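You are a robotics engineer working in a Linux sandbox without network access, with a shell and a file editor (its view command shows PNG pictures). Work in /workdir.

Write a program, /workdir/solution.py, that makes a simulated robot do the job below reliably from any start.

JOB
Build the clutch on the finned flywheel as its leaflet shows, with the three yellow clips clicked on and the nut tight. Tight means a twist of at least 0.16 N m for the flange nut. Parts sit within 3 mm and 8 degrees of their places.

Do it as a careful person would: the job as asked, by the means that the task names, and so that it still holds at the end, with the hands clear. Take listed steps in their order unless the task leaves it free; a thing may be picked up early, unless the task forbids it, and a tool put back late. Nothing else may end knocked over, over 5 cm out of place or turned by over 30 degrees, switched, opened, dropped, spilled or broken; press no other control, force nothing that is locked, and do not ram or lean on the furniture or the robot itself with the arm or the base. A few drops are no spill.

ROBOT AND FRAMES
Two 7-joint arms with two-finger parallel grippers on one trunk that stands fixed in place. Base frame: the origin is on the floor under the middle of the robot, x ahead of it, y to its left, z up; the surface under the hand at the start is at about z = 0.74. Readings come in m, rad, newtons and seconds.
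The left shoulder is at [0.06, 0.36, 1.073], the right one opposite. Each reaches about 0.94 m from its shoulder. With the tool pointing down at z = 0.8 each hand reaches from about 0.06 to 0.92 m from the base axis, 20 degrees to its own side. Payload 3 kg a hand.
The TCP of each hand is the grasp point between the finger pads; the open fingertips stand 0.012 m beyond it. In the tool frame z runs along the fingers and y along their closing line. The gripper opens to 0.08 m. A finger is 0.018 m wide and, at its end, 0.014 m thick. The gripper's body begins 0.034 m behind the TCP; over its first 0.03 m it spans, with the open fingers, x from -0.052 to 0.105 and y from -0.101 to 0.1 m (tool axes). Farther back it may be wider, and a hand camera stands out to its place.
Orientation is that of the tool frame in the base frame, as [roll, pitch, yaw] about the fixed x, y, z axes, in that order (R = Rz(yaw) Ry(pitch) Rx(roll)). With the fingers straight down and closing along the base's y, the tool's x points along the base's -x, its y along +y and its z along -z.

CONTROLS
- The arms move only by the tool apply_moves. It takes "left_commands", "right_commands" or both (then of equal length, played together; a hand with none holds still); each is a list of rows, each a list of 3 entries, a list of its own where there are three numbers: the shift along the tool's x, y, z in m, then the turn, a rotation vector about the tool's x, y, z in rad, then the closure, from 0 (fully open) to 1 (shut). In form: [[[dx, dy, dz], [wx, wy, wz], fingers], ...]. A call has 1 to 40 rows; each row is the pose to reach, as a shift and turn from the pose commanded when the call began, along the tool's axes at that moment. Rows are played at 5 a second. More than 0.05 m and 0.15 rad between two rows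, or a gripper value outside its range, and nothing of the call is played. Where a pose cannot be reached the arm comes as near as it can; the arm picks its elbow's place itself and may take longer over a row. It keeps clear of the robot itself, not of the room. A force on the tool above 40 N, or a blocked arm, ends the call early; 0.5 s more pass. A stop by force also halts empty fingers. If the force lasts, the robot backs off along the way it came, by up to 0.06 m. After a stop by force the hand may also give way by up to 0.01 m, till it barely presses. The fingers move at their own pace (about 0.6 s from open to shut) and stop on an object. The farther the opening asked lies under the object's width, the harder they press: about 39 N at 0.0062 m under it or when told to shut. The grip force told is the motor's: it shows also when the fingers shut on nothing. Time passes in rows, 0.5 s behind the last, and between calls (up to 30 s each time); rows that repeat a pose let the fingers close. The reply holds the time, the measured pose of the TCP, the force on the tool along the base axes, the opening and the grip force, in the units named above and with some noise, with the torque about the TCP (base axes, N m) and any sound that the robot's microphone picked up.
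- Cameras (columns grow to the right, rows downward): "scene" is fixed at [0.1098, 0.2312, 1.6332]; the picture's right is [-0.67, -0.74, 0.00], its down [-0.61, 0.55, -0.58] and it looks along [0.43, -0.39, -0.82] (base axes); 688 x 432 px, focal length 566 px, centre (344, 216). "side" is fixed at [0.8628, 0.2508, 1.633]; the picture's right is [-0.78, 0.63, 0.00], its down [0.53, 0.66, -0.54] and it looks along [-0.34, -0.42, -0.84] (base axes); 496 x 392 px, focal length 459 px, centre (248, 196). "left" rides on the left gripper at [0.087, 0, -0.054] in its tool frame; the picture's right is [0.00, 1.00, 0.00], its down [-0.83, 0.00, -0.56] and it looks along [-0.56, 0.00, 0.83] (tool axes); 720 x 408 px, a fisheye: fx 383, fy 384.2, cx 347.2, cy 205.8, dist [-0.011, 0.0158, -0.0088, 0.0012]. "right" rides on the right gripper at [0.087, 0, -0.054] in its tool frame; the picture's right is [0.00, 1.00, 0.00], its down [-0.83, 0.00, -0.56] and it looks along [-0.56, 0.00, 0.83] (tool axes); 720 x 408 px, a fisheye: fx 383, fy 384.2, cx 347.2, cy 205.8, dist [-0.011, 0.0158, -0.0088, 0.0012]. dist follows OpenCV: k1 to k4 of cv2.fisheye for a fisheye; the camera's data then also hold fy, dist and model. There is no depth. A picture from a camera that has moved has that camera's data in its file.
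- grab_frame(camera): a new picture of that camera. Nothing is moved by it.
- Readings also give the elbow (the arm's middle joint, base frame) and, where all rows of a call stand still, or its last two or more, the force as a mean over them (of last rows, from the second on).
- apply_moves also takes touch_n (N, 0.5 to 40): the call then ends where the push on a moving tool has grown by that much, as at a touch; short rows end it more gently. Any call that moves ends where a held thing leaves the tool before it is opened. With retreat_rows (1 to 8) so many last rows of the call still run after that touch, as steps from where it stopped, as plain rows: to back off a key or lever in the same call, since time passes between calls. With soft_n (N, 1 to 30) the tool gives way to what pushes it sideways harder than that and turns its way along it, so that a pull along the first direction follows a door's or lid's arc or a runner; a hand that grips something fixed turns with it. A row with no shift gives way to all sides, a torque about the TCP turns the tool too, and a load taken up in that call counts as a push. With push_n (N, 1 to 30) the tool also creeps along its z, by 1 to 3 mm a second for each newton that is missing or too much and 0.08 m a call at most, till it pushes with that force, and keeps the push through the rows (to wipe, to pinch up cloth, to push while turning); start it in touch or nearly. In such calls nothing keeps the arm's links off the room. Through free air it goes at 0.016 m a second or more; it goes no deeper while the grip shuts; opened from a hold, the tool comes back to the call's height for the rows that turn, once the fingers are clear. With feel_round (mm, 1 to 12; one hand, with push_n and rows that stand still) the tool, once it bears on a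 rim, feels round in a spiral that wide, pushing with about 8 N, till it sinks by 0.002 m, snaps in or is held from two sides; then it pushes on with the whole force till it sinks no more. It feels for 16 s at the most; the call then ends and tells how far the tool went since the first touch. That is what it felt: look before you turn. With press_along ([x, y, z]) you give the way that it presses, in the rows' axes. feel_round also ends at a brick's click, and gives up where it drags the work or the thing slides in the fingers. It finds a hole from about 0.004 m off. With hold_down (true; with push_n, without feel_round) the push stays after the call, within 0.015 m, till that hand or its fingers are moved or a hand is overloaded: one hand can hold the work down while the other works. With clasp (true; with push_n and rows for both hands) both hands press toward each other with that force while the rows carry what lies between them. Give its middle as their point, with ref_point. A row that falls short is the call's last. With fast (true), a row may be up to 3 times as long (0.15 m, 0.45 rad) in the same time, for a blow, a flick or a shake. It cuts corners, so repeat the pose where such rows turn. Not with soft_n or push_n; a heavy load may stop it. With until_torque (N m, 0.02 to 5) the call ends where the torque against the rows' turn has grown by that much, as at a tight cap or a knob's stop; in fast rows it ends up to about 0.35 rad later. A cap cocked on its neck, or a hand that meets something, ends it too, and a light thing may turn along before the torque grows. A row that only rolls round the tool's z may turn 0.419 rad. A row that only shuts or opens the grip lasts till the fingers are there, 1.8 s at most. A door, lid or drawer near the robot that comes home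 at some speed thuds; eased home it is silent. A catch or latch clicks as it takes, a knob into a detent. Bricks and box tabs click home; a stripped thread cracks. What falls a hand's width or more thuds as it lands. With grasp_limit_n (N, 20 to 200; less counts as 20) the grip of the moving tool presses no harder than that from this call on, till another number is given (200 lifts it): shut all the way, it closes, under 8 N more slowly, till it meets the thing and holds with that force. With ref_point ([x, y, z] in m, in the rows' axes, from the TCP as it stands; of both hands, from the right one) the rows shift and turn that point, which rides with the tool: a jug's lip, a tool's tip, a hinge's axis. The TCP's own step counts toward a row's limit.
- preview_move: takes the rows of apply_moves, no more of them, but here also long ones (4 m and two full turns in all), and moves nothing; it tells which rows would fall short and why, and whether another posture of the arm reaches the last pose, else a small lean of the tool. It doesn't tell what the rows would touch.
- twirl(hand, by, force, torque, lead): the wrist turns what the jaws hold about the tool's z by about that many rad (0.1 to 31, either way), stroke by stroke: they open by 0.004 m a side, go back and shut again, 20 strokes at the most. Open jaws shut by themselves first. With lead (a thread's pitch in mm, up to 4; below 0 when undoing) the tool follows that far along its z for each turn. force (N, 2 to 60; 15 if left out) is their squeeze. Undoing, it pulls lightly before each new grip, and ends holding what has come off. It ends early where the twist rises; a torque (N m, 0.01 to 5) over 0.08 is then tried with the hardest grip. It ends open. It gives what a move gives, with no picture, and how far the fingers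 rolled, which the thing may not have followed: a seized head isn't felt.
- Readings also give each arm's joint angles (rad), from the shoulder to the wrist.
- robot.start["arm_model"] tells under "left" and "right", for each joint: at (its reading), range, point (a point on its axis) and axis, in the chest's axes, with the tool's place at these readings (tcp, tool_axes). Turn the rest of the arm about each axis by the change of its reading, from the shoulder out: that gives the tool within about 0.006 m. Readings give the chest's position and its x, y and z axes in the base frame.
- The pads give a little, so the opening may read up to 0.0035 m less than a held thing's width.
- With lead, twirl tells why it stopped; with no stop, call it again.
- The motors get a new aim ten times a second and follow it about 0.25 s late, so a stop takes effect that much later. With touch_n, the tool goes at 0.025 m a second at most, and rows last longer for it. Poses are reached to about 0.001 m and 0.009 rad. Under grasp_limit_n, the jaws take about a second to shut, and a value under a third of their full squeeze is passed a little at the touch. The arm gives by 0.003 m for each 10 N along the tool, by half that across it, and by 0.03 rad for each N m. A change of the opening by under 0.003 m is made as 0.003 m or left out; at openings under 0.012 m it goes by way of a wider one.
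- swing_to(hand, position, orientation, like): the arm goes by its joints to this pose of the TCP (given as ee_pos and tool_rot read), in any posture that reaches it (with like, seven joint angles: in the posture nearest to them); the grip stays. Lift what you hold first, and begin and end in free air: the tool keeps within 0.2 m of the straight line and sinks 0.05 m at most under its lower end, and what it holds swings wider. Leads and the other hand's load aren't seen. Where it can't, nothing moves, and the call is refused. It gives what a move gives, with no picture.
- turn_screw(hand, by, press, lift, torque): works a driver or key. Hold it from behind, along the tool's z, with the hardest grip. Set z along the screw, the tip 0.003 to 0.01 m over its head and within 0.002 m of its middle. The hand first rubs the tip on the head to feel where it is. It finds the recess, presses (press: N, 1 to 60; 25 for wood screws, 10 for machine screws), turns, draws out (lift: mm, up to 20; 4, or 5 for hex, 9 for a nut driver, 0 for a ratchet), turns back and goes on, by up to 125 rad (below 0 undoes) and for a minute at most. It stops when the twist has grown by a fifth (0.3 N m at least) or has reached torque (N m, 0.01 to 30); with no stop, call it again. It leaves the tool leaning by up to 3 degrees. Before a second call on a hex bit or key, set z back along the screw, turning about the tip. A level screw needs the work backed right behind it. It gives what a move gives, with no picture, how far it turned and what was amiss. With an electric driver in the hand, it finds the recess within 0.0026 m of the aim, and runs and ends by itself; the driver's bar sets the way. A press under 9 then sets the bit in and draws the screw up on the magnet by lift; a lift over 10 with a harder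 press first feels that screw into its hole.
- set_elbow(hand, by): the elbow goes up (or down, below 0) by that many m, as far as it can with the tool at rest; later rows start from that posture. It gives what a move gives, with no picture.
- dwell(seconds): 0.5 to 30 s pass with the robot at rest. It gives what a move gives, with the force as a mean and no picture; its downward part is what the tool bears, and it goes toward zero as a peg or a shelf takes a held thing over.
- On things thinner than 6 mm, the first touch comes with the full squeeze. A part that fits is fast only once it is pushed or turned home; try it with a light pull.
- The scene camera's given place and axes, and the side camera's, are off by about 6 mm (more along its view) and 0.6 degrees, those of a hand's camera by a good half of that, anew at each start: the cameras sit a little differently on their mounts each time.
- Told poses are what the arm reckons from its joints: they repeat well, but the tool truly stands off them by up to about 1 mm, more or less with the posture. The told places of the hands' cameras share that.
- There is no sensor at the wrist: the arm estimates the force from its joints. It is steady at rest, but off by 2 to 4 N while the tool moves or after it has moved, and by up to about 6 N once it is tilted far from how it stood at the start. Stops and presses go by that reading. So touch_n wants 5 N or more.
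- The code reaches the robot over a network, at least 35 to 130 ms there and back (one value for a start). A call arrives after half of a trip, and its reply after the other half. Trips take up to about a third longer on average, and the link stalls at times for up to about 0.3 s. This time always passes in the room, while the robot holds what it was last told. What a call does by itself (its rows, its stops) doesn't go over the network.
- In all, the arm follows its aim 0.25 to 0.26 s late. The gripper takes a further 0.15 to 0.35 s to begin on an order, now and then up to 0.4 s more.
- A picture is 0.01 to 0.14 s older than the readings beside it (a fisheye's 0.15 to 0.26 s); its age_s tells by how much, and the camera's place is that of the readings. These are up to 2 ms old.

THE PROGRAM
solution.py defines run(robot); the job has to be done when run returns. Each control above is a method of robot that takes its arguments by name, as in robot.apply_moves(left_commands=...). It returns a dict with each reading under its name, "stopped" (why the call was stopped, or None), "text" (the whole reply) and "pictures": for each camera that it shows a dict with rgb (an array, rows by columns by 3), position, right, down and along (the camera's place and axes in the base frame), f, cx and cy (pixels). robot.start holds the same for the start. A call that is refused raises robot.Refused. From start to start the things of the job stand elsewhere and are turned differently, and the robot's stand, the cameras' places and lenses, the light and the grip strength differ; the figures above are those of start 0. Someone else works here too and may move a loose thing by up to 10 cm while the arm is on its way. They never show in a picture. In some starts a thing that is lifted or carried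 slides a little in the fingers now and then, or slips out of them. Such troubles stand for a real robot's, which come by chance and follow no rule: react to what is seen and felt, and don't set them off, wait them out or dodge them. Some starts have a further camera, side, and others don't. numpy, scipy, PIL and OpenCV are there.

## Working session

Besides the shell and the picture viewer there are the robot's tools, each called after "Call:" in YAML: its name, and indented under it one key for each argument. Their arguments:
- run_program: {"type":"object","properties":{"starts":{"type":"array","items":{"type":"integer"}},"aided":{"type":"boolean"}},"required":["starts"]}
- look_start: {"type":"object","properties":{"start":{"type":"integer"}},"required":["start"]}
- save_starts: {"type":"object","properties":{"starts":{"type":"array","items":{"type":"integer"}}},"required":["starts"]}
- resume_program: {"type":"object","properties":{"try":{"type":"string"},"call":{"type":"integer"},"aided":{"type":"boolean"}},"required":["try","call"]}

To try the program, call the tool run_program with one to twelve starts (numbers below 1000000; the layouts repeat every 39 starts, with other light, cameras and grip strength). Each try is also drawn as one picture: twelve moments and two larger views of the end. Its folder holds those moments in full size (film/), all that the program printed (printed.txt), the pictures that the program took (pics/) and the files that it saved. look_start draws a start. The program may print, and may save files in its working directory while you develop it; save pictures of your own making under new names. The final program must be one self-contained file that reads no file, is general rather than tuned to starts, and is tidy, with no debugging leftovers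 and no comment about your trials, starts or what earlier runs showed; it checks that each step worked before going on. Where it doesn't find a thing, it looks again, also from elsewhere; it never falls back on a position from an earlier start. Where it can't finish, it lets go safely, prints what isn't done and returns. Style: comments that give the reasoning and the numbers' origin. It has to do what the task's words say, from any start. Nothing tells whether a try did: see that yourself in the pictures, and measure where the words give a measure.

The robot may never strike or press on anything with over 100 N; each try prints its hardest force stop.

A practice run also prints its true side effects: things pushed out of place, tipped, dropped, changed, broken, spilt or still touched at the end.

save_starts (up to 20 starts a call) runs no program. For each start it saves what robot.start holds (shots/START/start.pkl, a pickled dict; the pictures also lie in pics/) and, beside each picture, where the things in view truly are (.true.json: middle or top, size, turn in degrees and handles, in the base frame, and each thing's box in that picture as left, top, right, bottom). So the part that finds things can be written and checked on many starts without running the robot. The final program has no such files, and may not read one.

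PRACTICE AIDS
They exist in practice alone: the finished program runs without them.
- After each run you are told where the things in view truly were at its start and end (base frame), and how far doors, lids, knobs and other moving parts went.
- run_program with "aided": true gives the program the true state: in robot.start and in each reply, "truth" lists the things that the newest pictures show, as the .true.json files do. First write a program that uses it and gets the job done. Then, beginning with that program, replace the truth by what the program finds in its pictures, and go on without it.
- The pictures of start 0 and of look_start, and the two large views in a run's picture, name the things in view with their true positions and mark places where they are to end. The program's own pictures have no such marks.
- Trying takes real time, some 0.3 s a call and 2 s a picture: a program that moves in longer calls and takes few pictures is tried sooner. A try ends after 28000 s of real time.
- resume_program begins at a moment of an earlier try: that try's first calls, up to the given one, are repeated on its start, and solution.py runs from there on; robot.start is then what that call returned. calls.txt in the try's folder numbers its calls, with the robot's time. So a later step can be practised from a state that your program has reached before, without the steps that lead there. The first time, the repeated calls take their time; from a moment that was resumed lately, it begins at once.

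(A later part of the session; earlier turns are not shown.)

Call:
run_program:
  starts: [230,231,232,233,234,235,236,237,238,239,240,241]

```text
start 230: the program ran to its end; ended at 1015 s after 791 calls; force stops 0; side effects: none; picture: runs/076_start230/film.png
truly, at the start (base frame, m): finned flywheel middle [0.64, -0.267, 0.776], turned 51.0 degrees; copper shim middle [0.745, 0.036, 0.756], turned -90.0 degrees; clutch shoe middle [0.783, -0.137, 0.746], turned -146.0 degrees; copper shim middle [0.745, -0.01, 0.756], turned -90.0 degrees; clutch shoe middle [0.663, -0.106, 0.746], turned -151.0 degrees; copper shim middle [0.745, -0.056, 0.756], turned -90.0 degrees; clutch shoe middle [0.677, -0.028, 0.746], turned 131.0 degrees; bronze bush middle [0.87, -0.192, 0.756], turned 16.0 degrees; clutch drum middle [0.847, -0.496, 0.76], turned -104.0 degrees; pivot clip middle [0.773, -0.363, 0.744], turned -7.0 degrees; pivot clip middle [0.807, -0.196, 0.744], turned -123.0 degrees; pivot clip middle [0.814, -0.296, 0.744], turned -58.0 degrees; flange nut middle [0.891, -0.113, 0.747], turned -147.0 degrees; valve cap middle [0.745, 0.231, 0.751], turned -90.0 degrees
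truly, at the end (base frame, m): finned flywheel middle [0.653, -0.268, 0.776], turned 34.0 degrees; copper shim middle [0.642, -0.291, 0.761], turned 163.0 degrees; clutch shoe middle [0.631, -0.261, 0.768], turned 125.0 degrees; copper shim middle [0.678, -0.266, 0.761], turned -85.0 degrees; clutch shoe middle [0.658, -0.29, 0.768], turned -115.0 degrees; copper shim middle [0.638, -0.247, 0.761], turned -145.0 degrees; clutch shoe middle [0.67, -0.253, 0.768], turned 5.0 degrees; bronze bush middle [0.654, -0.268, 0.786], turned -55.0 degrees; clutch drum middle [0.653, -0.268, 0.782], turned -26.0 degrees; pivot clip middle [0.639, -0.247, 0.778], turned -34.0 degrees; pivot clip middle [0.679, -0.266, 0.778], turned -132.0 degrees; pivot clip middle [0.642, -0.291, 0.778], turned -69.0 degrees; flange nut middle [0.653, -0.268, 0.809], turned -67.0 degrees
Setback 1: the shim has left the fingers.
Setback 2: the shim has left the fingers.
Setback 3: the shoe has left the fingers.
The clutch is built.

start 231: the program ran to its end; ended at 810 s after 615 calls; force stops 0; side effects: none; picture: runs/076_start231/film.png
truly, at the start (base frame, m): finned flywheel middle [0.634, -0.139, 0.776], turned -54.0 degrees; copper shim middle [0.693, 0.063, 0.747], turned -95.0 degrees; clutch shoe middle [0.793, -0.024, 0.746], turned -133.0 degrees; copper shim middle [0.695, 0.04, 0.756], turned -90.0 degrees; clutch shoe middle [0.713, 0.151, 0.746], turned 35.0 degrees; copper shim middle [0.695, -0.006, 0.756], turned -90.0 degrees; clutch shoe middle [0.626, -0.01, 0.746], turned 114.0 degrees; bronze bush middle [0.797, -0.193, 0.756], turned -63.0 degrees; clutch drum middle [0.73, -0.308, 0.76], turned 105.0 degrees; pivot clip middle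 [0.878, -0.267, 0.744], turned 117.0 degrees; pivot clip middle [0.526, -0.186, 0.744], turned -12.0 degrees; pivot clip middle [0.761, -0.408, 0.744], turned -85.0 degrees; flange nut middle [0.846, -0.339, 0.747], turned 172.0 degrees; valve cap middle [0.695, 0.281, 0.751], turned -90.0 degrees; valve cap middle [0.695, 0.353, 0.751], turned -90.0 degrees; inlet strainer middle [0.78, 0.32, 0.766], turned -90.0 degrees
truly, at the end (base frame, m): finned flywheel middle [0.647, -0.138, 0.776], turned -89.0 degrees; copper shim middle [0.635, -0.16, 0.761], turned -142.0 degrees; clutch shoe middle [0.651, -0.16, 0.768], turned -119.0 degrees; copper shim middle [0.673, -0.138, 0.761], turned -89.0 degrees; clutch shoe middle [0.665, -0.124, 0.768], turned 2.0 degrees; copper shim middle [0.634, -0.116, 0.761], turned -148.0 degrees; clutch shoe middle [0.627, -0.13, 0.768], turned 122.0 degrees; bronze bush middle [0.647, -0.138, 0.786], turned -91.0 degrees; clutch drum middle [0.648, -0.138, 0.782], turned 90.0 degrees; pivot clip middle [0.673, -0.137, 0.778], turned -94.0 degrees; pivot clip middle [0.634, -0.116, 0.778], turned -82.0 degrees; pivot clip middle [0.635, -0.16, 0.778], turned -159.0 degrees; flange nut middle [0.647, -0.138, 0.809], turned -74.0 degrees; valve cap middle [0.695, 0.353, 0.751], turned -90.0 degrees; valve cap middle [0.695, 0.425, 0.751], turned -90.0 degrees; valve cap middle [0.695, 0.281, 0.751], turned -90.0 degrees
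The clutch is built.

start 232: the program ran to its end; ended at 847 s after 679 calls; force stops 0; side effects: none; picture: runs/076_start232/film.png
truly, at the start (base frame, m): finned flywheel middle [0.425, -0.024, 0.776], turned -127.0 degrees; copper shim middle [0.595, 0.086, 0.756], turned -90.0 degrees; clutch shoe middle [0.725, -0.154, 0.746], turned -137.0 degrees; copper shim middle [0.595, 0.04, 0.756], turned -90.0 degrees; clutch shoe middle [0.649, -0.123, 0.746], turned 168.0 degrees; copper shim middle [0.595, -0.006, 0.756], turned -90.0 degrees; clutch shoe middle [0.767, 0.095, 0.746], turned -3.0 degrees; bronze bush middle [0.665, -0.366, 0.756], turned 167.0 degrees; clutch drum middle [0.688, -0.261, 0.76], turned 37.0 degrees; pivot clip middle [0.676, 0.026, 0.744], turned 126.0 degrees; pivot clip middle [0.772, -0.347, 0.744], turned -148.0 degrees; pivot clip middle [0.689, -0.064, 0.744], turned 26.0 degrees; flange nut middle [0.544, -0.14, 0.747], turned -178.0 degrees; valve cap middle [0.595, 0.281, 0.751], turned -90.0 degrees; valve cap middle [0.595, 0.353, 0.751], turned -90.0 degrees; inlet strainer middle [0.68, 0.32, 0.766], turned -90.0 degrees
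truly, at the end (base frame, m): finned flywheel middle [0.435, -0.019, 0.776], turned -157.0 degrees; clutch shoe middle [0.416, -0.031, 0.768], turned 174.0 degrees; clutch shoe middle [0.455, -0.03, 0.768], turned -67.0 degrees; clutch shoe middle [0.435, 0.003, 0.768], turned 54.0 degrees; clutch drum middle [0.436, -0.02, 0.782], turned 22.0 degrees; pivot clip middle [0.41, -0.016, 0.778], turned 98.0 degrees; pivot clip middle [0.445, -0.043, 0.778], turned 4.0 degrees; flange nut middle [0.435, -0.019, 0.809], turned -164.0 degrees; valve cap middle [0.595, 0.353, 0.751], turned -90.0 degrees; valve cap middle [0.595, 0.425, 0.751], turned -90.0 degrees; valve cap middle [0.595, 0.281, 0.751], turned -90.0 degrees; inlet strainer middle [0.68, 0.32, 0.766], turned -90.0 degrees; sealing ring middle [0.68, 0.415, 0.757], turned -90.0 degrees
Setback 1: the shoe is not where it was.
The clutch is built.

start 233: the program ran to its end; ended at 820 s after 633 calls; force stops 0; side effects: none; picture: runs/076_start233/film.png
truly, at the start (base frame, m): finned flywheel middle [0.456, -0.062, 0.776], turned -37.0 degrees; copper shim middle [0.595, 0.086, 0.756], turned -90.0 degrees; clutch shoe middle [0.573, -0.159, 0.746], turned 55.0 degrees; copper shim middle [0.595, 0.04, 0.756], turned -90.0 degrees; clutch shoe middle [0.636, 0.216, 0.746], turned 77.0 degrees; copper shim middle [0.59, 0.008, 0.747], turned -90.0 degrees; clutch shoe middle [0.695, -0.06, 0.746], turned 145.0 degrees; bronze bush middle [0.649, -0.239, 0.756], turned 24.0 degrees; clutch drum middle [0.382, -0.236, 0.76], turned 100.0 degrees; pivot clip middle [0.771, -0.184, 0.744], turned 15.0 degrees; pivot clip middle [0.697, -0.305, 0.744], turned 102.0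 degrees; pivot clip middle [0.524, -0.432, 0.744], turned -3.0 degrees; flange nut middle [0.564, -0.377, 0.747], turned -2.0 degrees; valve cap middle [0.595, 0.281, 0.751], turned -90.0 degrees; valve cap middle [0.595, 0.353, 0.751], turned -90.0 degrees; inlet strainer middle [0.68, 0.32, 0.766], turned -90.0 degrees
truly, at the end (base frame, m): finned flywheel middle [0.459, -0.056, 0.776], turned -62.0 degrees; clutch shoe middle [0.468, -0.035, 0.768], turned 28.0 degrees; copper shim middle [0.437, -0.043, 0.761], turned -121.0 degrees; clutch shoe middle [0.437, -0.058, 0.768], turned 149.0 degrees; bronze bush middle [0.459, -0.056, 0.786], turned 6.0 degrees; clutch drum middle [0.459, -0.056, 0.782], turned 58.0 degrees; pivot clip middle [0.481, -0.044, 0.778], turned -34.0 degrees; flange nut middle [0.459, -0.056, 0.809], turned 131.0 degrees; valve cap middle [0.595, 0.353, 0.751], turned -90.0 degrees; valve cap middle [0.595, 0.425, 0.751], turned -90.0 degrees; valve cap middle [0.595, 0.281, 0.751], turned -90.0 degrees; inlet strainer middle [0.68, 0.32, 0.766], turned -90.0 degrees; sealing ring middle [0.68, 0.415, 0.757], turned -90.0 degrees
Setback 1: the clip is not where it was.
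The clutch is built.

start 234: the program ran to its end; ended at 765 s after 608 calls; force stops 0; side effects: none; picture: runs/076_start234/film.png
truly, at the start (base frame, m): finned flywheel middle [0.431, -0.136, 0.776], turned -100.0 degrees; copper shim middle [0.595, 0.086, 0.756], turned -90.0 degrees; clutch shoe middle [0.563, -0.233, 0.746], turned -167.0 degrees; copper shim middle [0.591, 0.052, 0.751], turned -98.0 degrees; clutch shoe middle [0.666, -0.113, 0.746], turned 10.0 degrees; copper shim middle [0.594, 0.01, 0.747], turned -93.0 degrees; clutch shoe middle [0.465, 0.036, 0.746], turned -29.0 degrees; bronze bush middle [0.549, -0.318, 0.756], turned -179.0 degrees; clutch drum middle [0.708, -0.422, 0.76], turned -175.0 degrees; pivot clip middle [0.72, -0.232, 0.744], turned 33.0 degrees; pivot clip middle [0.783, -0.221, 0.744], turned 154.0 degrees; pivot clip middle [0.535, -0.074, 0.744], turned 118.0 degrees; flange nut middle [0.691, -0.046, 0.747], turned 120.0 degrees; valve cap middle [0.595, 0.281, 0.751], turned -90.0 degrees; inlet strainer middle [0.68, 0.32, 0.766], turned -90.0 degrees; valve cap middle [0.595, 0.353, 0.751], turned -90.0 degrees
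truly, at the end (base frame, m): finned flywheel middle [0.434, -0.135, 0.776], turned -111.0 degrees; clutch shoe middle [0.428, -0.157, 0.768], turned -141.0 degrees; clutch shoe middle [0.417, -0.12, 0.768], turned 100.0 degrees; clutch shoe middle [0.456, -0.128, 0.768], turned -20.0 degrees; clutch drum middle [0.434, -0.135, 0.782], turned -171.0 degrees; flange nut middle [0.434, -0.135, 0.809], turned 80.0 degrees; valve cap middle [0.595, 0.353, 0.751], turned -90.0 degrees; valve cap middle [0.595, 0.425, 0.751], turned -90.0 degrees; valve cap middle [0.595, 0.281, 0.751], turned -90.0 degrees; inlet strainer middle [0.68, 0.32, 0.766], turned -90.0 degrees; sealing ring middle [0.68, 0.415, 0.757], turned -90.0 degrees
Setback 1: the drum has left the fingers.
The clutch is built.

start 235: the program ran to its end; ended at 738 s after 583 calls; force stops 0; side effects: none; picture: runs/076_start235/film.png
truly, at the start (base frame, m): finned flywheel middle [0.654, -0.105, 0.776], turned -93.0 degrees; copper shim middle [0.595, 0.086, 0.756], turned -90.0 degrees; clutch shoe middle [0.747, 0.217, 0.746], turned 99.0 degrees; copper shim middle [0.595, 0.055, 0.747], turned -96.0 degrees; clutch shoe middle [0.511, 0.212, 0.746], turned -80.0 degrees; copper shim middle [0.595, -0.006, 0.756], turned -90.0 degrees; clutch shoe middle [0.659, 0.135, 0.746], turned 180.0 degrees; bronze bush middle [0.722, 0.05, 0.756], turned 17.0 degrees; clutch drum middle [0.472, -0.265, 0.76], turned -170.0 degrees; pivot clip middle [0.767, -0.072, 0.744], turned -21.0 degrees; pivot clip middle [0.598, -0.218, 0.744], turned -59.0 degrees; pivot clip middle [0.527, -0.176, 0.744], turned -166.0 degrees; flange nut middle [0.774, -0.212, 0.747],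 turned 44.0 degrees; valve cap middle [0.595, 0.281, 0.751], turned -90.0 degrees; inlet strainer middle [0.68, 0.32, 0.766], turned -90.0 degrees; valve cap middle [0.595, 0.353, 0.751], turned -90.0 degrees
truly, at the end (base frame, m): finned flywheel middle [0.666, -0.107, 0.776], turned -119.0 degrees; copper shim middle [0.666, -0.081, 0.761], turned -180.0 degrees; clutch shoe middle [0.688, -0.104, 0.768], turned -30.0 degrees; copper shim middle [0.644, -0.12, 0.761], turned -156.0 degrees; clutch shoe middle [0.652, -0.089, 0.768], turned 91.0 degrees; copper shim middle [0.688, -0.119, 0.761], turned -117.0 degrees; clutch shoe middle [0.658, -0.128, 0.768], turned -148.0 degrees; bronze bush middle [0.666, -0.107, 0.786], turned 0.0 degrees; clutch drum middle [0.666, -0.107, 0.782], turned 180.0 degrees; pivot clip middle [0.666, -0.081, 0.778], turned -95.0 degrees; pivot clip middle [0.644, -0.12, 0.778], turned -88.0 degrees; pivot clip middle [0.688, -0.119, 0.778], turned -29.0 degrees; flange nut middle [0.666, -0.107, 0.809], turned 179.0 degrees; valve cap middle [0.595, 0.353, 0.751], turned -90.0 degrees; valve cap middle [0.595, 0.425, 0.751], turned -90.0 degrees; valve cap middle [0.595, 0.281, 0.751], turned -90.0 degrees
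The clutch is built.

start 236: the program ran to its end; ended at 805 s after 621 calls; force stops 0; side effects: none; picture: runs/076_start236/film.png
truly, at the start (base frame, m): finned flywheel middle [0.468, -0.159, 0.776], turned 91.0 degrees; copper shim middle [0.595, 0.086, 0.756], turned -90.0 degrees; clutch shoe middle [0.701, -0.121, 0.746], turned -144.0 degrees; copper shim middle [0.595, 0.04, 0.756], turned -90.0 degrees; clutch shoe middle [0.71, 0.044, 0.746], turned 3.0 degrees; copper shim middle [0.595, -0.006, 0.756], turned -90.0 degrees; clutch shoe middle [0.503, 0.004, 0.746], turned 69.0 degrees; bronze bush middle [0.732, -0.302, 0.756], turned 49.0 degrees; clutch drum middle [0.619, -0.305, 0.76], turned 158.0 degrees; pivot clip middle [0.777, -0.02, 0.744], turned -159.0 degrees; pivot clip middle [0.55, -0.48, 0.744], turned -125.0 degrees; pivot clip middle [0.64, -0.048, 0.744], turned 156.0 degrees; flange nut middle [0.617, -0.148, 0.747], turned 117.0 degrees; valve cap middle [0.595, 0.281, 0.751], turned -90.0 degrees; inlet strainer middle [0.68, 0.32, 0.766], turned -90.0 degrees; valve cap middle [0.595, 0.353, 0.751], turned -90.0 degrees
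truly, at the end (base frame, m): finned flywheel middle [0.431, -0.126, 0.776], turned 81.0 degrees; copper shim middle [0.447, -0.107, 0.761], turned -57.0 degrees; clutch shoe middle [0.41, -0.137, 0.768], turned 170.0 degrees; copper shim middle [0.439, -0.15, 0.761], turned -160.0 degrees; clutch shoe middle [0.45, -0.138, 0.768], turned -69.0 degrees; copper shim middle [0.405, -0.122, 0.761], turned -99.0 degrees; clutch shoe middle [0.431, -0.103, 0.768], turned 50.0 degrees; bronze bush middle [0.431, -0.127, 0.786], turned 28.0 degrees; clutch drum middle [0.431, -0.127, 0.782], turned 140.0 degrees; pivot clip middle [0.447, -0.107, 0.778], turned 19.0 degrees; pivot clip middle [0.405, -0.122, 0.778], turned 160.0 degrees; flange nut middle [0.431, -0.126, 0.809], turned 85.0 degrees; valve cap middle [0.595, 0.353, 0.751], turned -90.0 degrees; valve cap middle [0.595, 0.425, 0.751], turned -90.0 degrees; valve cap middle [0.595, 0.281, 0.751], turned -90.0 degrees; inlet strainer middle [0.68, 0.32, 0.766], turned -90.0 degrees
Setback 1: the pictures of the flywheel do not agree.
The clutch is built.

start 237: the program ran to its end; ended at 767 s after 593 calls; force stops 0; side effects: none; picture: runs/076_start237/film.png
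truly, at the start (base frame, m): finned flywheel middle [0.636, -0.131, 0.776], turned -88.0 degrees; copper shim middle [0.595, 0.086, 0.756], turned -90.0 degrees; clutch shoe middle [0.667, 0.009, 0.746], turned -34.0 degrees; copper shim middle [0.595, 0.04, 0.756], turned -90.0 degrees; clutch shoe middle [0.506, -0.027, 0.746], turned 39.0 degrees; copper shim middle [0.595, -0.006, 0.756], turned -90.0 degrees; clutch shoe middle [0.74, 0.045, 0.746], turned 173.0 degrees; bronze bush middle [0.584, -0.305, 0.756], turned -9.0 degrees; clutch drum middle [0.711, -0.259, 0.76], turned 118.0 degrees; pivot clip middle [0.743, -0.111, 0.744], turned 153.0 degrees; pivot clip middle [0.619, -0.212, 0.744], turned 150.0 degrees; pivot clip middle [0.614, -0.476, 0.744], turned 29.0 degrees; flange nut middle [0.73, -0.032, 0.747], turned -52.0 degrees; inlet strainer middle [0.68, 0.32, 0.766], turned -90.0 degrees; valve cap middle [0.595, 0.281, 0.751], turned -90.0 degrees; air chamber middle [0.76, 0.32, 0.777], turned -90.0 degrees
truly, at the end (base frame, m): finned flywheel middle [0.647, -0.132, 0.776], turned -108.0 degrees; copper shim middle [0.628, -0.149, 0.761], turned -48.0 degrees; clutch shoe middle [0.668, -0.124, 0.768], turned -17.0 degrees; copper shim middle [0.641, -0.107, 0.761], turned -167.0 degrees; clutch shoe middle [0.63, -0.117, 0.768], turned 103.0 degrees; copper shim middle [0.671, -0.139, 0.761], turned -109.0 degrees; clutch shoe middle [0.643, -0.154, 0.768], turned -138.0 degrees; bronze bush middle [0.647, -0.132, 0.786], turned -18.0 degrees; clutch drum middle [0.648, -0.132, 0.782], turned 72.0 degrees; pivot clip middle [0.642, -0.107, 0.778], turned 87.0 degrees; pivot clip middle [0.628, -0.149, 0.778], turned 132.0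 degrees; flange nut middle [0.647, -0.132, 0.809], turned 124.0 degrees; valve cap middle [0.595, 0.353, 0.751], turned -90.0 degrees; valve cap middle [0.595, 0.425, 0.751], turned -90.0 degrees; valve cap middle [0.595, 0.281, 0.751], turned -90.0 degrees; inlet strainer middle [0.68, 0.32, 0.766], turned -90.0 degrees
The clutch is built.

start 238: the program ran to its end; ended at 686 s after 560 calls; force stops 1, the hardest at 52 N; side effects: none; picture: runs/076_start238/film.png
truly, at the start (base frame, m): finned flywheel middle [0.629, -0.13, 0.776], turned 91.0 degrees; copper shim middle [0.595, 0.086, 0.756], turned -90.0 degrees; clutch shoe middle [0.67, 0.036, 0.746], turned -118.0 degrees; copper shim middle [0.595, 0.04, 0.756], turned -90.0 degrees; clutch shoe middle [0.525, 0.109, 0.746], turned 131.0 degrees; copper shim middle [0.595, -0.006, 0.756], turned -90.0 degrees; clutch shoe middle [0.508, -0.068, 0.746], turned 14.0 degrees; bronze bush middle [0.748, -0.203, 0.756], turned -160.0 degrees; clutch drum middle [0.612, -0.431, 0.76], turned -76.0 degrees; pivot clip middle [0.63, -0.335, 0.744], turned 123.0 degrees; pivot clip middle [0.701, -0.301, 0.744], turned -66.0 degrees; pivot clip middle [0.648, -0.216, 0.744], turned -2.0 degrees; flange nut middle [0.491, -0.3, 0.747], turned 66.0 degrees; valve cap middle [0.595, 0.281, 0.751], turned -90.0 degrees; inlet strainer middle [0.68, 0.32, 0.766], turned -90.0 degrees; air chamber middle [0.76, 0.32, 0.777], turned -90.0 degrees
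truly, at the end (base frame, m): finned flywheel middle [0.634, -0.129, 0.776], turned 70.0 degrees; copper shim middle [0.653, -0.113, 0.761], turned -85.0 degrees; clutch shoe middle [0.651, -0.144, 0.768], turned -80.0 degrees; copper shim middle [0.638, -0.154, 0.761], turned -170.0 degrees; clutch shoe middle [0.613, -0.136, 0.768], turned 161.0 degrees; copper shim middle [0.61, -0.12, 0.761], turned -110.0 degrees; clutch shoe middle [0.639, -0.107, 0.768], turned 40.0 degrees; bronze bush middle [0.634, -0.129, 0.786], turned -172.0 degrees; clutch drum middle [0.635, -0.129, 0.782], turned 9.0 degrees; pivot clip middle [0.654, -0.113, 0.778], turned -164.0 degrees; pivot clip middle [0.61, -0.121, 0.778], turned -124.0 degrees; pivot clip middle [0.638, -0.154, 0.778], turned -7.0 degrees; flange nut middle [0.634, -0.129, 0.809], turned 63.0 degrees; valve cap middle [0.595, 0.353, 0.751], turned -90.0 degrees; valve cap middle [0.595, 0.425, 0.751], turned -90.0 degrees; valve cap middle [0.595, 0.281, 0.751], turned -90.0 degrees
The clutch is built.

start 239: the program ran to its end; ended at 760 s after 565 calls; force stops 0; side effects: none; picture: runs/076_start239/film.png
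truly, at the start (base frame, m): finned flywheel middle [0.611, -0.134, 0.776], turned 2.0 degrees; copper shim middle [0.595, 0.086, 0.756], turned -90.0 degrees; clutch shoe middle [0.492, 0.102, 0.746], turned -123.0 degrees; copper shim middle [0.597, 0.041, 0.756], turned -84.0 degrees; clutch shoe middle [0.457, -0.094, 0.746], turned -85.0 degrees; copper shim middle [0.595, -0.006, 0.756], turned -90.0 degrees; clutch shoe middle [0.772, 0.186, 0.746], turned -19.0 degrees; bronze bush middle [0.729, 0.01, 0.756], turned -130.0 degrees; clutch drum middle [0.617, -0.292, 0.76], turned -80.0 degrees; pivot clip middle [0.493, -0.274, 0.744], turned 78.0 degrees; pivot clip middle [0.727, -0.112, 0.744], turned 171.0 degrees; pivot clip middle [0.727, -0.401, 0.744], turned 5.0 degrees; flange nut middle [0.683, -0.041, 0.747], turned 100.0 degrees; valve cap middle [0.595, 0.281, 0.751], turned -90.0 degrees; inlet strainer middle [0.68, 0.32, 0.766], turned -90.0 degrees; air chamber middle [0.76, 0.32, 0.777], turned -90.0 degrees
truly, at the end (base frame, m): finned flywheel middle [0.625, -0.129, 0.776], turned -24.0 degrees; copper shim middle [0.635, -0.107, 0.761], turned 173.0 degrees; clutch shoe middle [0.608, -0.145, 0.768], turned -175.0 degrees; copper shim middle [0.639, -0.15, 0.761], turned -140.0 degrees; clutch shoe middle [0.646, -0.136, 0.768], turned -56.0 degrees; copper shim middle [0.599, -0.132, 0.761], turned -85.0 degrees; clutch shoe middle [0.619, -0.108, 0.768], turned 66.0 degrees; bronze bush middle [0.625, -0.129, 0.786], turned -170.0 degrees; clutch drum middle [0.626, -0.129, 0.782], turned -85.0 degrees; pivot clip middle [0.599, -0.132, 0.778], turned -155.0 degrees; flange nut middle [0.625, -0.129, 0.809], turned 57.0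 degrees; valve cap middle [0.595, 0.353, 0.751], turned -90.0 degrees; valve cap middle [0.595, 0.425, 0.751], turned -90.0 degrees; valve cap middle [0.595, 0.281, 0.751], turned -90.0 degrees; inlet strainer middle [0.68, 0.32, 0.766], turned -90.0 degrees; sealing ring middle [0.68, 0.415, 0.757], turned -90.0 degrees
The clutch is built.

start 240: the program ran to its end; ended at 825 s after 600 calls; force stops 0; side effects: none; picture: runs/076_start240/film.png
truly, at the start (base frame, m): finned flywheel middle [0.628, -0.127, 0.776], turned 160.0 degrees; copper shim middle [0.595, 0.086, 0.756], turned -90.0 degrees; clutch shoe middle [0.454, 0.072, 0.746], turned -43.0 degrees; copper shim middle [0.6, 0.04, 0.756], turned -94.0 degrees; clutch shoe middle [0.747, 0.073, 0.746], turned 28.0 degrees; copper shim middle [0.595, -0.006, 0.756], turned -90.0 degrees; clutch shoe middle [0.672, 0.07, 0.746], turned -47.0 degrees; bronze bush middle [0.431, -0.325, 0.756], turned 162.0 degrees; clutch drum middle [0.637, -0.429, 0.76], turned -36.0 degrees; pivot clip middle [0.76, -0.108, 0.744], turned 178.0 degrees; pivot clip middle [0.552, -0.223, 0.744], turned -34.0 degrees; pivot clip middle [0.533, -0.121, 0.744], turned 170.0 degrees; flange nut middle [0.618, -0.327, 0.747], turned -78.0 degrees; valve cap middle [0.595, 0.281, 0.751], turned -90.0 degrees; inlet strainer middle [0.68, 0.32, 0.766], turned -90.0 degrees; air chamber middle [0.76, 0.32, 0.777], turned -90.0 degrees
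truly, at the end (base frame, m): finned flywheel middle [0.636, -0.124, 0.776], turned 105.0 degrees; clutch shoe middle [0.658, -0.127, 0.768], turned -45.0 degrees; copper shim middle [0.654, -0.142, 0.761], turned -140.0 degrees; clutch shoe middle [0.628, -0.103, 0.768], turned 75.0 degrees; copper shim middle [0.643, -0.099, 0.761], turned 165.0 degrees; clutch shoe middle [0.622, -0.142, 0.768], turned -166.0 degrees; bronze bush middle [0.636, -0.124, 0.786], turned 114.0 degrees; clutch drum middle [0.637, -0.124, 0.782], turned -16.0 degrees; pivot clip middle [0.643, -0.099, 0.778], turned 90.0 degrees; pivot clip middle [0.611, -0.13, 0.778], turned -80.0 degrees; pivot clip middle [0.654, -0.142, 0.778], turned 96.0 degrees; flange nut middle [0.636, -0.124, 0.809], turned -153.0 degrees; valve cap middle [0.595, 0.353, 0.751], turned -90.0 degrees; valve cap middle [0.595, 0.425, 0.751], turned -90.0 degrees; valve cap middle [0.595, 0.281, 0.751], turned -90.0 degrees; inlet strainer middle [0.68, 0.32, 0.766], turned -90.0 degrees
Setback 1: the clip is not where it was.
The clutch is built.

start 241: the program ran to its end; ended at 1163 s after 948 calls; force stops 0; side effects: none; picture: runs/076_start241/film.png
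truly, at the start (base frame, m): finned flywheel middle [0.633, -0.13, 0.776], turned 68.0 degrees; copper shim middle [0.595, 0.086, 0.756], turned -90.0 degrees; clutch shoe middle [0.744, -0.189, 0.746], turned 17.0 degrees; copper shim middle [0.595, 0.04, 0.756], turned -90.0 degrees; clutch shoe middle [0.718, 0.03, 0.746], turned 56.0 degrees; copper shim middle [0.601, 0.009, 0.747], turned -87.0 degrees; clutch shoe middle [0.613, 0.123, 0.746], turned -139.0 degrees; bronze bush middle [0.533, -0.112, 0.756], turned 19.0 degrees; clutch drum middle [0.691, -0.357, 0.76], turned -113.0 degrees; pivot clip middle [0.629, -0.237, 0.744], turned 54.0 degrees; pivot clip middle [0.454, -0.258, 0.744], turned 152.0 degrees; pivot clip middle [0.55, -0.277, 0.744], turned -138.0 degrees; flange nut middle [0.48, -0.002, 0.747], turned -44.0 degrees; valve cap middle [0.595, 0.281, 0.751], turned -90.0 degrees; inlet strainer middle [0.68, 0.32, 0.766], turned -90.0 degrees; valve cap middle [0.595, 0.353, 0.751], turned -90.0 degrees
truly, at the end (base frame, m): finned flywheel middle [0.736, -0.088, 0.776], turned 39.0 degrees; clutch shoe middle [0.714, -0.083, 0.768], turned 129.0 degrees; clutch shoe middle [0.752, -0.072, 0.768], turned 9.0 degrees; copper shim middle [0.72, -0.068, 0.761], turned 150.0 degrees; clutch shoe middle [0.742, -0.11, 0.768], turned -110.0 degrees; bronze bush middle [0.736, -0.088, 0.786], turned -20.0 degrees; clutch drum middle [0.736, -0.088, 0.782], turned -141.0 degrees; pivot clip middle [0.72, -0.069, 0.778], turned 10.0 degrees; flange nut middle [0.736, -0.088, 0.809], turned -65.0 degrees; valve cap middle [0.595, 0.353, 0.751], turned -90.0 degrees; valve cap middle [0.595, 0.425, 0.751], turned -90.0 degrees; valve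 cap middle [0.595, 0.281, 0.751], turned -90.0 degrees; inlet strainer middle [0.68, 0.32, 0.766], turned -90.0 degrees; sealing ring middle [0.68, 0.415, 0.757], turned -90.0 degrees
Setback 1: the pictures of the flywheel do not agree.
Setback 2: the shim has left the fingers.
Setback 3: the shim has left the fingers.
Setback 4: the shim has left the fingers.
Setback 5: the shoe has left the fingers.
The clutch is built.
```

```bash
cd /workdir; grep -c "leant\|blocked\|passed its limit\|other arm\|out of reach\|no free way" runs/076_*/log.txt; grep -n -B6 -A6 "passed its limit" runs/076_start238/log.txt | cut -c1-220; grep -h "leant\|blocked\|other arm\|out of reach\|no free way" runs/076_*/log.txt | cut -c1-260 | head -20
```

```text
runs/076_start230/log.txt:0
runs/076_start231/log.txt:0
runs/076_start232/log.txt:0
runs/076_start233/log.txt:0
runs/076_start234/log.txt:0
runs/076_start235/log.txt:0
runs/076_start236/log.txt:0
runs/076_start237/log.txt:0
runs/076_start238/log.txt:1
runs/076_start239/log.txt:0
runs/076_start240/log.txt:0
runs/076_start241/log.txt:0
428- 297   324      refit clip [-0.  0. -0.] m1.00
429- 297   324    load clip [ 0.3 -0.  14.8] shift [0.  0.1 0. ] tilt 0.01 m1.00 
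430- 297   324    measure_flywheel -> [ 628.6 -130.3   -0.2] y61.1 t0.00 m0.89
431- 297   324   line_up -> goal [ 641.5 -151.8   48.4] off [ 0.1 -0.3 11.6]
432- 298   327    . r [ 641.4 -152.    52. ] o12.5 g32 F [0.3, 1.8, 0.6] Tz 0.02 e-292 {'touch_n': 5} ['stopped in row 12 (right hand): the force on the tool changed by as much as was asked; the commanded pose now ']
433- 298   327   lower -> 3.6
434: 299   329   . r [ 641.6 -152.2   48. ] o12.5 g32 F [-0.8, 1.1, 0.5] Tz 0.01 e-290 {'touch_n': 28} ['heard: snap', 'stopped in row 12 (right hand): the force on the tool passed its limit at 52 N (the readings are fro
435- 300   331   . r [ 641.5 -152.2   48. ] o20.6 g0 F [-0.1, 0.9, -0.6] Tz 0.0 e-290  
436- 301   332   . r [ 641.2 -152.3   99.7] o20.6 g0 F [-0.5, 1.5, -0.2] Tz -0.05 e-298  
437- 301   332   make_sure clip
438- 301   332    route -> (1, True)
439- 302   333    . r [ 621.  -118.1  109.7] o20.6 g0 F [0.1, 1.1, 0.3] Tz 0.05 e-269 swing 
440- 304   334     look -> pic 73 yaw 2.11 lean -0.00
```

View /workdir/runs/076_start241/film.png

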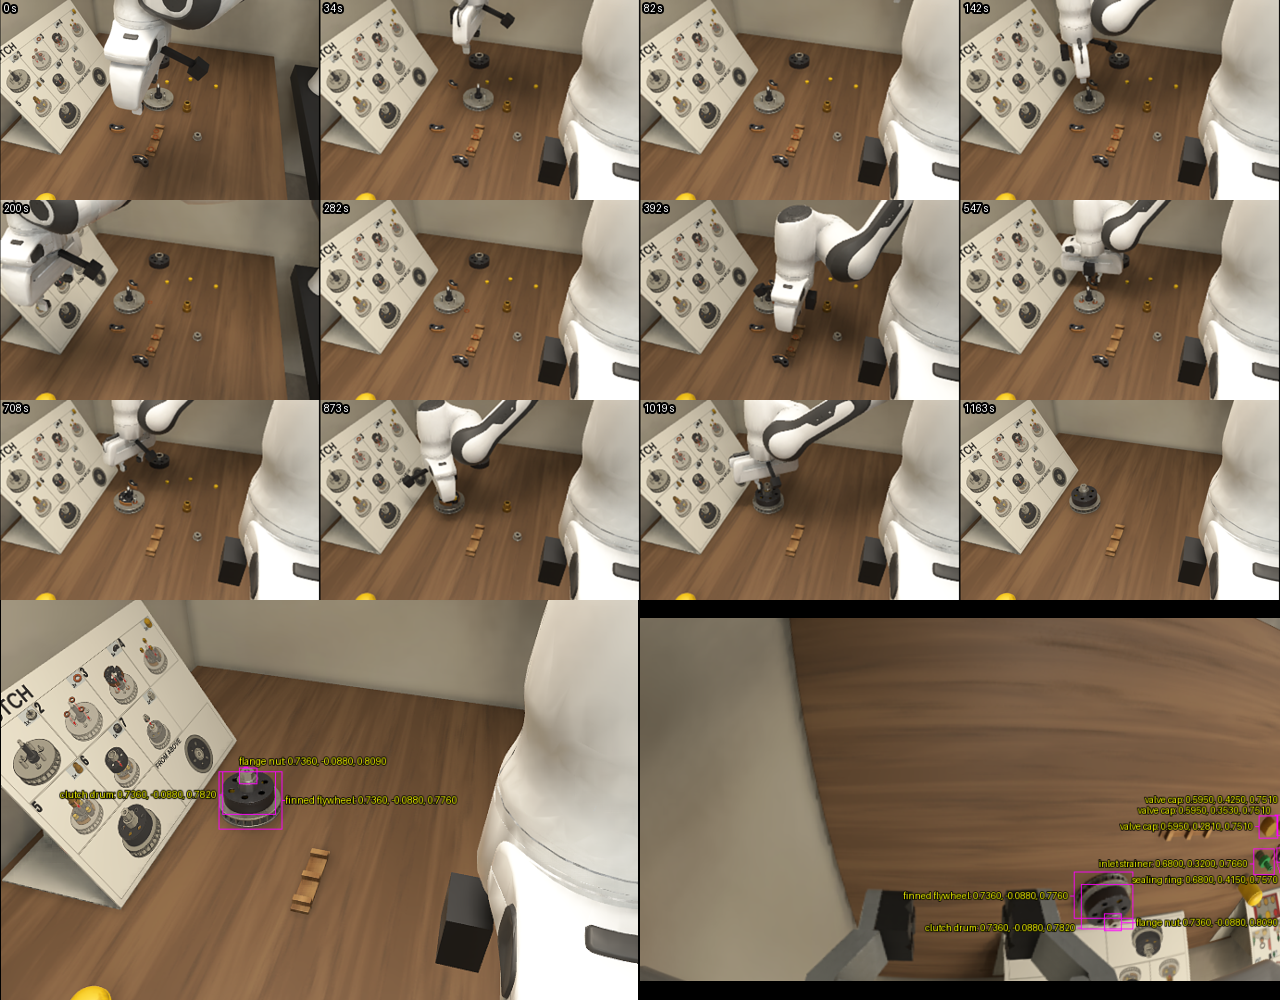

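```bash
cd /workdir && cp -r src tmp/src_ctx18a && cat dev/inject.py && dev/build.sh dev/trace.py dev/inject.py && cat src/40_hand.py
```

```text
# ---- practice only: drop parts in awkward places ----
PATIENCE = 12
_I = dict(rng=None, plan=None)
KINDS = globals().get('KINDS', dict(aside=0.3, flywheel=0.35, near=0.35))
def _rng(j):
    if _I['rng'] is None:
        r = _I['rng'] = np.random.default_rng(int(abs(j.bench.flywheel.middle[:2].sum()) * 1e7))
        w = np.array(globals().get("WEIGHTS", [1,1,1,1.3,1.3,1.3,1.3,1.3,1.3,3,4,3]), float)
        _I['plan'] = {n: r.choice(list(KINDS), p=list(KINDS.values())) for n in r.choice(12, 3, replace=False, p=w/w.sum()).tolist()}
    return _I['rng']
def _due(j, kind): _rng(j); return _I['plan'].get(len(j.bench.seated)) == kind
def _drop(j, hand, what):
    print('INJECT', hand.load.part.shape.name, what, mm(hand.pos[:2]).round())
    _I['plan'].pop(len(j.bench.seated)); hand.set_jaws(hand.opening + 12 * MM); hand.move(hand.pos + 0.03 * UP); hand.set_jaws(0.0); j.check_load(hand)
_carry = Handler.carry
def _icarry(j, hand, pos, yaw, lean=0.0):
    r = _rng(j); b = j.bench; part = hand.load.part; sh = part.shape
    if part is not b.flywheel and _due(j, 'aside') and not hand.lean:
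        for _ in range(20):
            others = [p for p in b.loose if p is not part and not b.racked(p)]
            if r.random() < 0.6 or not others: what = 'rack'; at = b.rack.pose(np.append(r.uniform(-1, 1, 2) * (0.06 + 0.6 * sh.radius, 0.013 + 0.6 * sh.radius), 0))
            else: o = others[r.integers(len(others))]; what = o.shape.name; at = o.middle + heading(r.uniform(0, TURN)) * (o.shape.radius + 0.6 * sh.radius) * np.sqrt(r.random())
            at[2] = b.level + 0.03; y = np.clip(hand.yaw, *hand.yaw_range(at))
            if hand.stretch(at, y) < REACH - 0.02 and hand.room(b.fixtures, tool_pose(at, y), WIDE) > 0.02 and _carry(j, hand, at, y): _drop(j, hand, what)
    return _carry(j, hand, pos, yaw, lean)
Handler.carry = _icarry
_go = Handler.go
def _igo(j, hand, pos, yaw=None, lean=None, **o):
    if hand.load and j.bench.pending and o.get('pace') == 0.012 and yaw is not None:
        if _due(j, 'flywheel'): _go(j, hand, hand.pos + _rng(j).uniform(0.2, 0.95) * (pos - hand.pos), yaw, lean, **o); _drop(j, hand, 'flywheel')
        if _due(j, 'near'): d = _rng(j).uniform(0.5, 6); _go(j, hand, pos + d * MM * heading(_rng(j).uniform(0, TURN)), yaw, lean, **o); _drop(j, hand, 'near %.1f' % d)
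    return _go(j, hand, pos, yaw, lean, **o)
Handler.go = _igo

# ---------------------------------------------------------------------------
# The arms
# ---------------------------------------------------------------------------

STILL = ((0, 0, 0), (0, 0, 0))      # a row with no shift and no turn
REACH = 0.695           # shoulder to wrist; the arm is straight at 0.72
FOLDED = 0.225          # and its elbow comes to its stop at 0.215
PARKED = np.array([0.38, 0.36, 1.05])       # high in front of its shoulder, a hand is out of the other's way and view
HOVER = 0.855           # the TCP's height from which a hand comes down to a part: 0.115 m above the table


def descent(pos, yaw, lean):
    """The poses on the way down to a stance, along the tool's axis."""
    return [tool_pose(at, yaw, lean) for at in np.linspace(back_to(max(HOVER, pos[2]), pos, yaw, lean), pos, 6)]


class Hand:
    """One arm with its gripper and camera. Its yaw is counted on past a full turn, as the last joint is."""

    def __init__(self, robot, side):
        self.robot, self.side = robot, side
        self.out = 1 if side == "left" else -1          # the way along y to its own side
        start = robot.start
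        self.model = {k: np.array(v) for k, v in start["arm_model"][side].items()}
        self.chest = Pose(start["chest position"], np.array(start["chest axes"]).T)
        self.shoulder = self.chest(self.model["point"][0])
        self.snapped = False    # set when a snap is heard while this hand works
        self.read(start)
        self.told_mount = self.mount = self.pose.inverse() @ camera_pose(start["pictures"][side])
        self.yaw, self.lean = bearing(self.pose.axes[:, 1]) - np.pi / 2, 0.0
        self.closure = float(np.clip(1 - self.opening / WIDE, 0, 1))
        self.wood = None        # the table's chroma to this hand's camera
        self.load = None

    def read(self, reply):
        mine = lambda name: np.array(reply[f"{self.side}_{name}"], float)
        self.pose = Pose(mine("ee_pos"), Rotation.from_euler("xyz", mine("tool_rot")).as_matrix())
        self.opening, self.joints = float(mine("opening")), mine("joint angles")
        self.force, self.torque, self.squeeze = mine("contact_force"), mine("torque"), mine("grasp_force")
        self.stopped = reply["stopped"]
        self.snapped |= any(line.startswith("heard") and "snap" in line for line in reply["text"].splitlines())

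    @property
    def pos(self):
        return self.pose.pos

    def look(self):
        """A picture is up to 0.26 s old, so the arm first rests for longer than that."""
        self.read(self.robot.dwell(seconds=0.5))
        return View(self, self.robot.grab_frame(camera=self.side)["pictures"][self.side])

    def play(self, rows, **options):
        """Play rows of (shift, turn) with the jaws as they were last told."""
        rows = [[[float(v) for v in shift], [float(v) for v in turn], self.closure] for shift, turn in rows]
        self.read(self.robot.apply_moves(**{f"{self.side}_commands": rows}, **options))

    def follow(self, stances, **options):
        """Pass through these stances (position, yaw, lean), one in each row. False if it was stopped."""
        for batch in (stances[i:i + 40] for i in range(0, len(stances), 40)):
            start = self.pose
            # What the tool stands off its nominal attitude is taken out on the way.
            slack = Rotation.from_matrix(tool_axes(self.yaw, self.lean).T @ start.axes).as_rotvec()
            turns = [start.axes.T @ tool_axes(yaw, lean) @ spin(left * slack)
                     for (_, yaw, lean), left in zip(batch, np.linspace(1, 0, len(batch) + 1)[1:])]
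            self.play([((stance[0] - start.pos) @ start.axes, Rotation.from_matrix(turn).as_rotvec())
                       for stance, turn in zip(batch, turns)], **options)
            _, self.yaw, self.lean = batch[-1]
            if self.stopped:
                self.take_attitude()
                return False
        return True

    def pass_through(self, poses):
        """The same for any poses of the tool, which has to end in the attitude in which it began."""
        steps = [self.pose.inverse() @ pose for pose in poses]
        self.play([(step.pos, Rotation.from_matrix(step.axes).as_rotvec()) for step in steps])

    def turn_to(self, yaw, lean):
        """How far the tool has to turn for this attitude."""
        return abs(yaw - self.yaw) + abs(lean - self.lean)

    def shares(self, length, yaw, lean, pace):
        """For each row of a move, the share of it that is then done.

        It eases in and out, with rows up to 1.3 times the mean; so 0.11 rad keeps under the limit of 0.15.
        """
        slack = Rotation.from_matrix(tool_axes(self.yaw, self.lean).T @ self.pose.axes).magnitude()
        angle = self.turn_to(yaw, lean) + slack
        shares = np.linspace(0, 1, 1 + int(np.ceil(max(1, length / pace, angle / 0.11))))
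        return shares - 0.3 * np.sin(TURN * shares) / TURN

    def move(self, pos, yaw=None, lean=None, pace=0.02, **options):
        """Go straight to a stance; pace is the mean length of a row. False if it was stopped."""
        start = self.pos, self.yaw, self.lean
        end = pos, self.yaw if yaw is None else yaw, self.lean if lean is None else lean
        return self.follow([[a + share * (b - a) for a, b in zip(start, end)]
                            for share in self.shares(np.linalg.norm(pos - self.pos), *end[1:], pace)[1:]], **options)

    def roll(self, angle, sink=0.0, step=0.35, wait=0, **options):
        """Turn the upright tool clockwise, as seen from above, and go down by sink meanwhile."""
        shares = np.linspace(0, 1, 2 + int(abs(angle) / step))[1:]
        self.play([STILL] * wait + [((0, 0, s * sink), (0, 0, s * angle)) for s in shares], **options)
        self.take_attitude()

    def take_attitude(self):
        """Take yaw and lean from the readings; a lean within the arm's accuracy counts as none."""
        ahead = bearing(self.pose.axes[:, 1]) - np.pi / 2
        self.yaw = self.wound(ahead, self.pos)
        self.lean = np.round(np.arcsin(self.pose.axes[:, 2] @ heading(ahead)) / 0.05) * 0.05

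    def chain(self, joints):
        """The tool's pose at these joint angles, and each joint's axis and a point on it."""
        frame, axes, points = self.chest, [], []
        for turn, axis, point in zip(joints - self.model["at"], self.model["axis"], self.model["point"]):
            axes.append(frame.axes @ axis)
            points.append(frame(point))
            frame = frame @ Pose(point, spin(turn * axis)) @ Pose(-point)
        return frame @ Pose(self.model["tcp"], self.model["tool_axes"].T), np.array(axes), np.array(points)

    def toward(self, joints, goal, free=1):
        """Joint angles that bring the tool nearer to this pose, by the least motion of the free joints."""
        tool, axes, points = self.chain(joints)
        miss = np.r_[goal.pos - tool.pos, Rotation.from_matrix(goal.axes @ tool.axes.T).as_rotvec()]
        effect = np.c_[np.cross(axes, tool.pos - points), axes].T * free
        return joints + np.clip(np.linalg.lstsq(effect, miss, rcond=0.01)[0], -0.4, 0.4)

    def posture(self, pos, yaw, lean):
        """Joint angles for this stance with the upper arm untwisted, which keeps the elbow on top."""
        ahead, goal = bearing(pos - self.shoulder), tool_pose(pos, yaw, lean)
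        # The first guess points the arm at the place, with the elbow bent as for the middle of the table.
        joints = np.array([-self.out * ahead, 0.4, 0, 2.0, 0, 0.75, -self.out * (ahead - yaw)])
        for _ in range(10):
            joints = self.toward(joints, goal, free=(1, 1, 0, 1, 1, 1, 1))
        return np.clip(joints, *self.model["range"].T)

    def can_follow(self, joints, poses):
        """Whether rows through these poses keep the joints off their stops, and the elbow off the wall.

        In rows all joints share a turn of the tool, which swings the elbow by 30 mm for each rad.
        The wall stands 0.17 m beside the shoulder, and the forearm takes 0.11 m of that.
        """
        def outward(joints):
            return self.out * (self.chain(joints)[2][3, 1] - self.shoulder[1])

        most = max(outward(joints), 0.035) + 5 * MM
        for pose in poses:
            joints = self.toward(joints, pose)
            if outward(joints) > most or (joints != np.clip(joints, *self.model["range"].T)).any():
                return False
        return True

    def swing(self, pos, yaw, lean):
        """Go by the joints. Over many straight moves the elbow would wander, and a wall stands close beside it."""
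        try:
            self.read(self.robot.swing_to(
                hand=self.side, position=pos.tolist(), like=self.posture(pos, yaw, lean).tolist(),
                orientation=Rotation.from_matrix(tool_axes(yaw, lean)).as_euler("xyz").tolist()))
        except self.robot.Refused:
            self.move(pos, yaw, lean)
        self.take_attitude()

    def settle(self, pos):
        """Take out the last half millimetre that friction in the joints leaves."""
        for _ in range(2):
            if apart(pos, self.pos) > 0.4 * MM:
                self.move(self.pos + 0.7 * (pos - self.pos))

    def press(self, force, rows):
        """Push along the fingers with this force, for so many rows of 0.2 s."""
        self.play([STILL] * rows, push_n=force)

    def press_slowly(self, force):
        """Go along the fingers at 5 mm a second till this force is felt, after which the hand gives way by itself.

        For a snap fit: a controlled push would lunge forward as its resistance drops away.
        """
        self.play([((0, 0, depth * MM), STILL[1]) for depth in range(1, 26)], touch_n=force)

    def ease(self):
        """Take a push off again: the arm gives 0.3 mm for each newton."""
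        self.play([((0, 0, -0.3 * MM * max(self.force[2], 0)), STILL[1])] * 2)

    def set_jaws(self, opening):
        """The first row lasts till the fingers are there; two more let the grip settle."""
        self.closure = float(np.clip(1 - opening / WIDE, 0, 1))
        self.play([STILL] * 3)
        if self.stopped:        # a fingertip that catches on an edge halts them, and the hand then gives way
            self.play([STILL] * 3)

    def mid_yaw(self, pos):
        """The yaw at which the last joint is in the middle of its range."""
        return bearing(pos - self.shoulder) + self.out * self.model["range"][6].mean()

    def wound(self, yaw, pos):
        """The yaw, give or take whole turns, that lies nearest to that."""
        return self.mid_yaw(pos) + wrap(yaw - self.mid_yaw(pos))

    def yaw_range(self, pos):
        """The yaws that keep the last joint 0.2 rad off its stops."""
        half = np.ptp(self.model["range"][6]) / 2 - 0.2
        return self.mid_yaw(pos) - half, self.mid_yaw(pos) + half

    def can_descend(self, pos, yaw, lean):
        """Whether the arm gets above a stance and down to it: a slow but full test.

        At steep leans the wrist's joints come to their stops, and the arm would then swing its elbow out to the wall.
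        """
        poses = descent(pos, yaw, lean)
        joints = self.posture(poses[0].pos, yaw, lean)
        miss = poses[0].inverse() @ self.chain(joints)[0]
        return (np.linalg.norm(miss.pos) < 2 * MM and Rotation.from_matrix(miss.axes).magnitude() < 0.02
                and self.can_follow(joints, poses))

    def wrist(self, tool):
        """The wrist's centre lies 0.21 m behind the TCP and 0.088 m aside, toward the shoulder."""
        back = tool((0, 0, -0.21))
        aside = (self.shoulder - back) @ tool.axes * (1, 1, 0)
        return back + 0.088 * tool.axes @ aside / np.linalg.norm(aside)

    def stretch(self, pos, yaw, lean=0.0):
        """How far the wrist is from the shoulder; without end for a stance that is barred in another way."""
        (low, high), wrist = self.yaw_range(pos), self.wrist(tool_pose(pos, yaw, lean))
        arm = wrist - self.shoulder
        # A wrist that is below the shoulder has to come down past its height.
        folded = np.linalg.norm(arm * (1, 1, arm[2] > 0)) < FOLDED
        # It needs 0.09 m, and the other arm, which is parked meanwhile, 0.1 m.
        crowded = apart(wrist, (min(wrist[0], PARKED[0]), -self.out * PARKED[1])) < 0.24
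        return np.linalg.norm(arm) if low <= yaw <= high and not folded and not crowded else np.inf

    def room(self, points, tool, opening):
        """How near the hand and wrist come to any of these points, 30 mm counting as ample."""
        points = points[np.linalg.norm(points - tool((0, 0, -0.15)), axis=1) < 0.25]
        p = tool.inverse()(points) / MM
        p[:, 1] = abs(p[:, 1])
        half = opening / 2 / MM
        # One half of the gripper as boxes in the tool frame, in mm; then the flange behind it and the wrist.
        boxes = [((-9, 0, -6), (9, half + 14, 12)),          # fingers and what they close over
                 ((-11, 0, -34), (11, half + 27, -6)),       # their roots
                 ((-52, 0, -110), (40, 101, -34)),           # body
                 ((40, 0, -64), (105, 35, -34)),             # camera
                 ((40, 0, -110), (125, 35, -64))]
        gaps = [np.linalg.norm(np.maximum(np.maximum(low - p, p - high), 0), axis=1) for low, high in boxes]
        gaps.append(np.hypot(np.maximum(np.hypot(p[:, 0], p[:, 1]) - 65, 0), np.maximum(p[:, 2] + 110, 0)))
        gaps.append(np.linalg.norm(points - self.wrist(tool), axis=1) / MM - 90)
        return np.min(gaps, initial=30) * MM
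```

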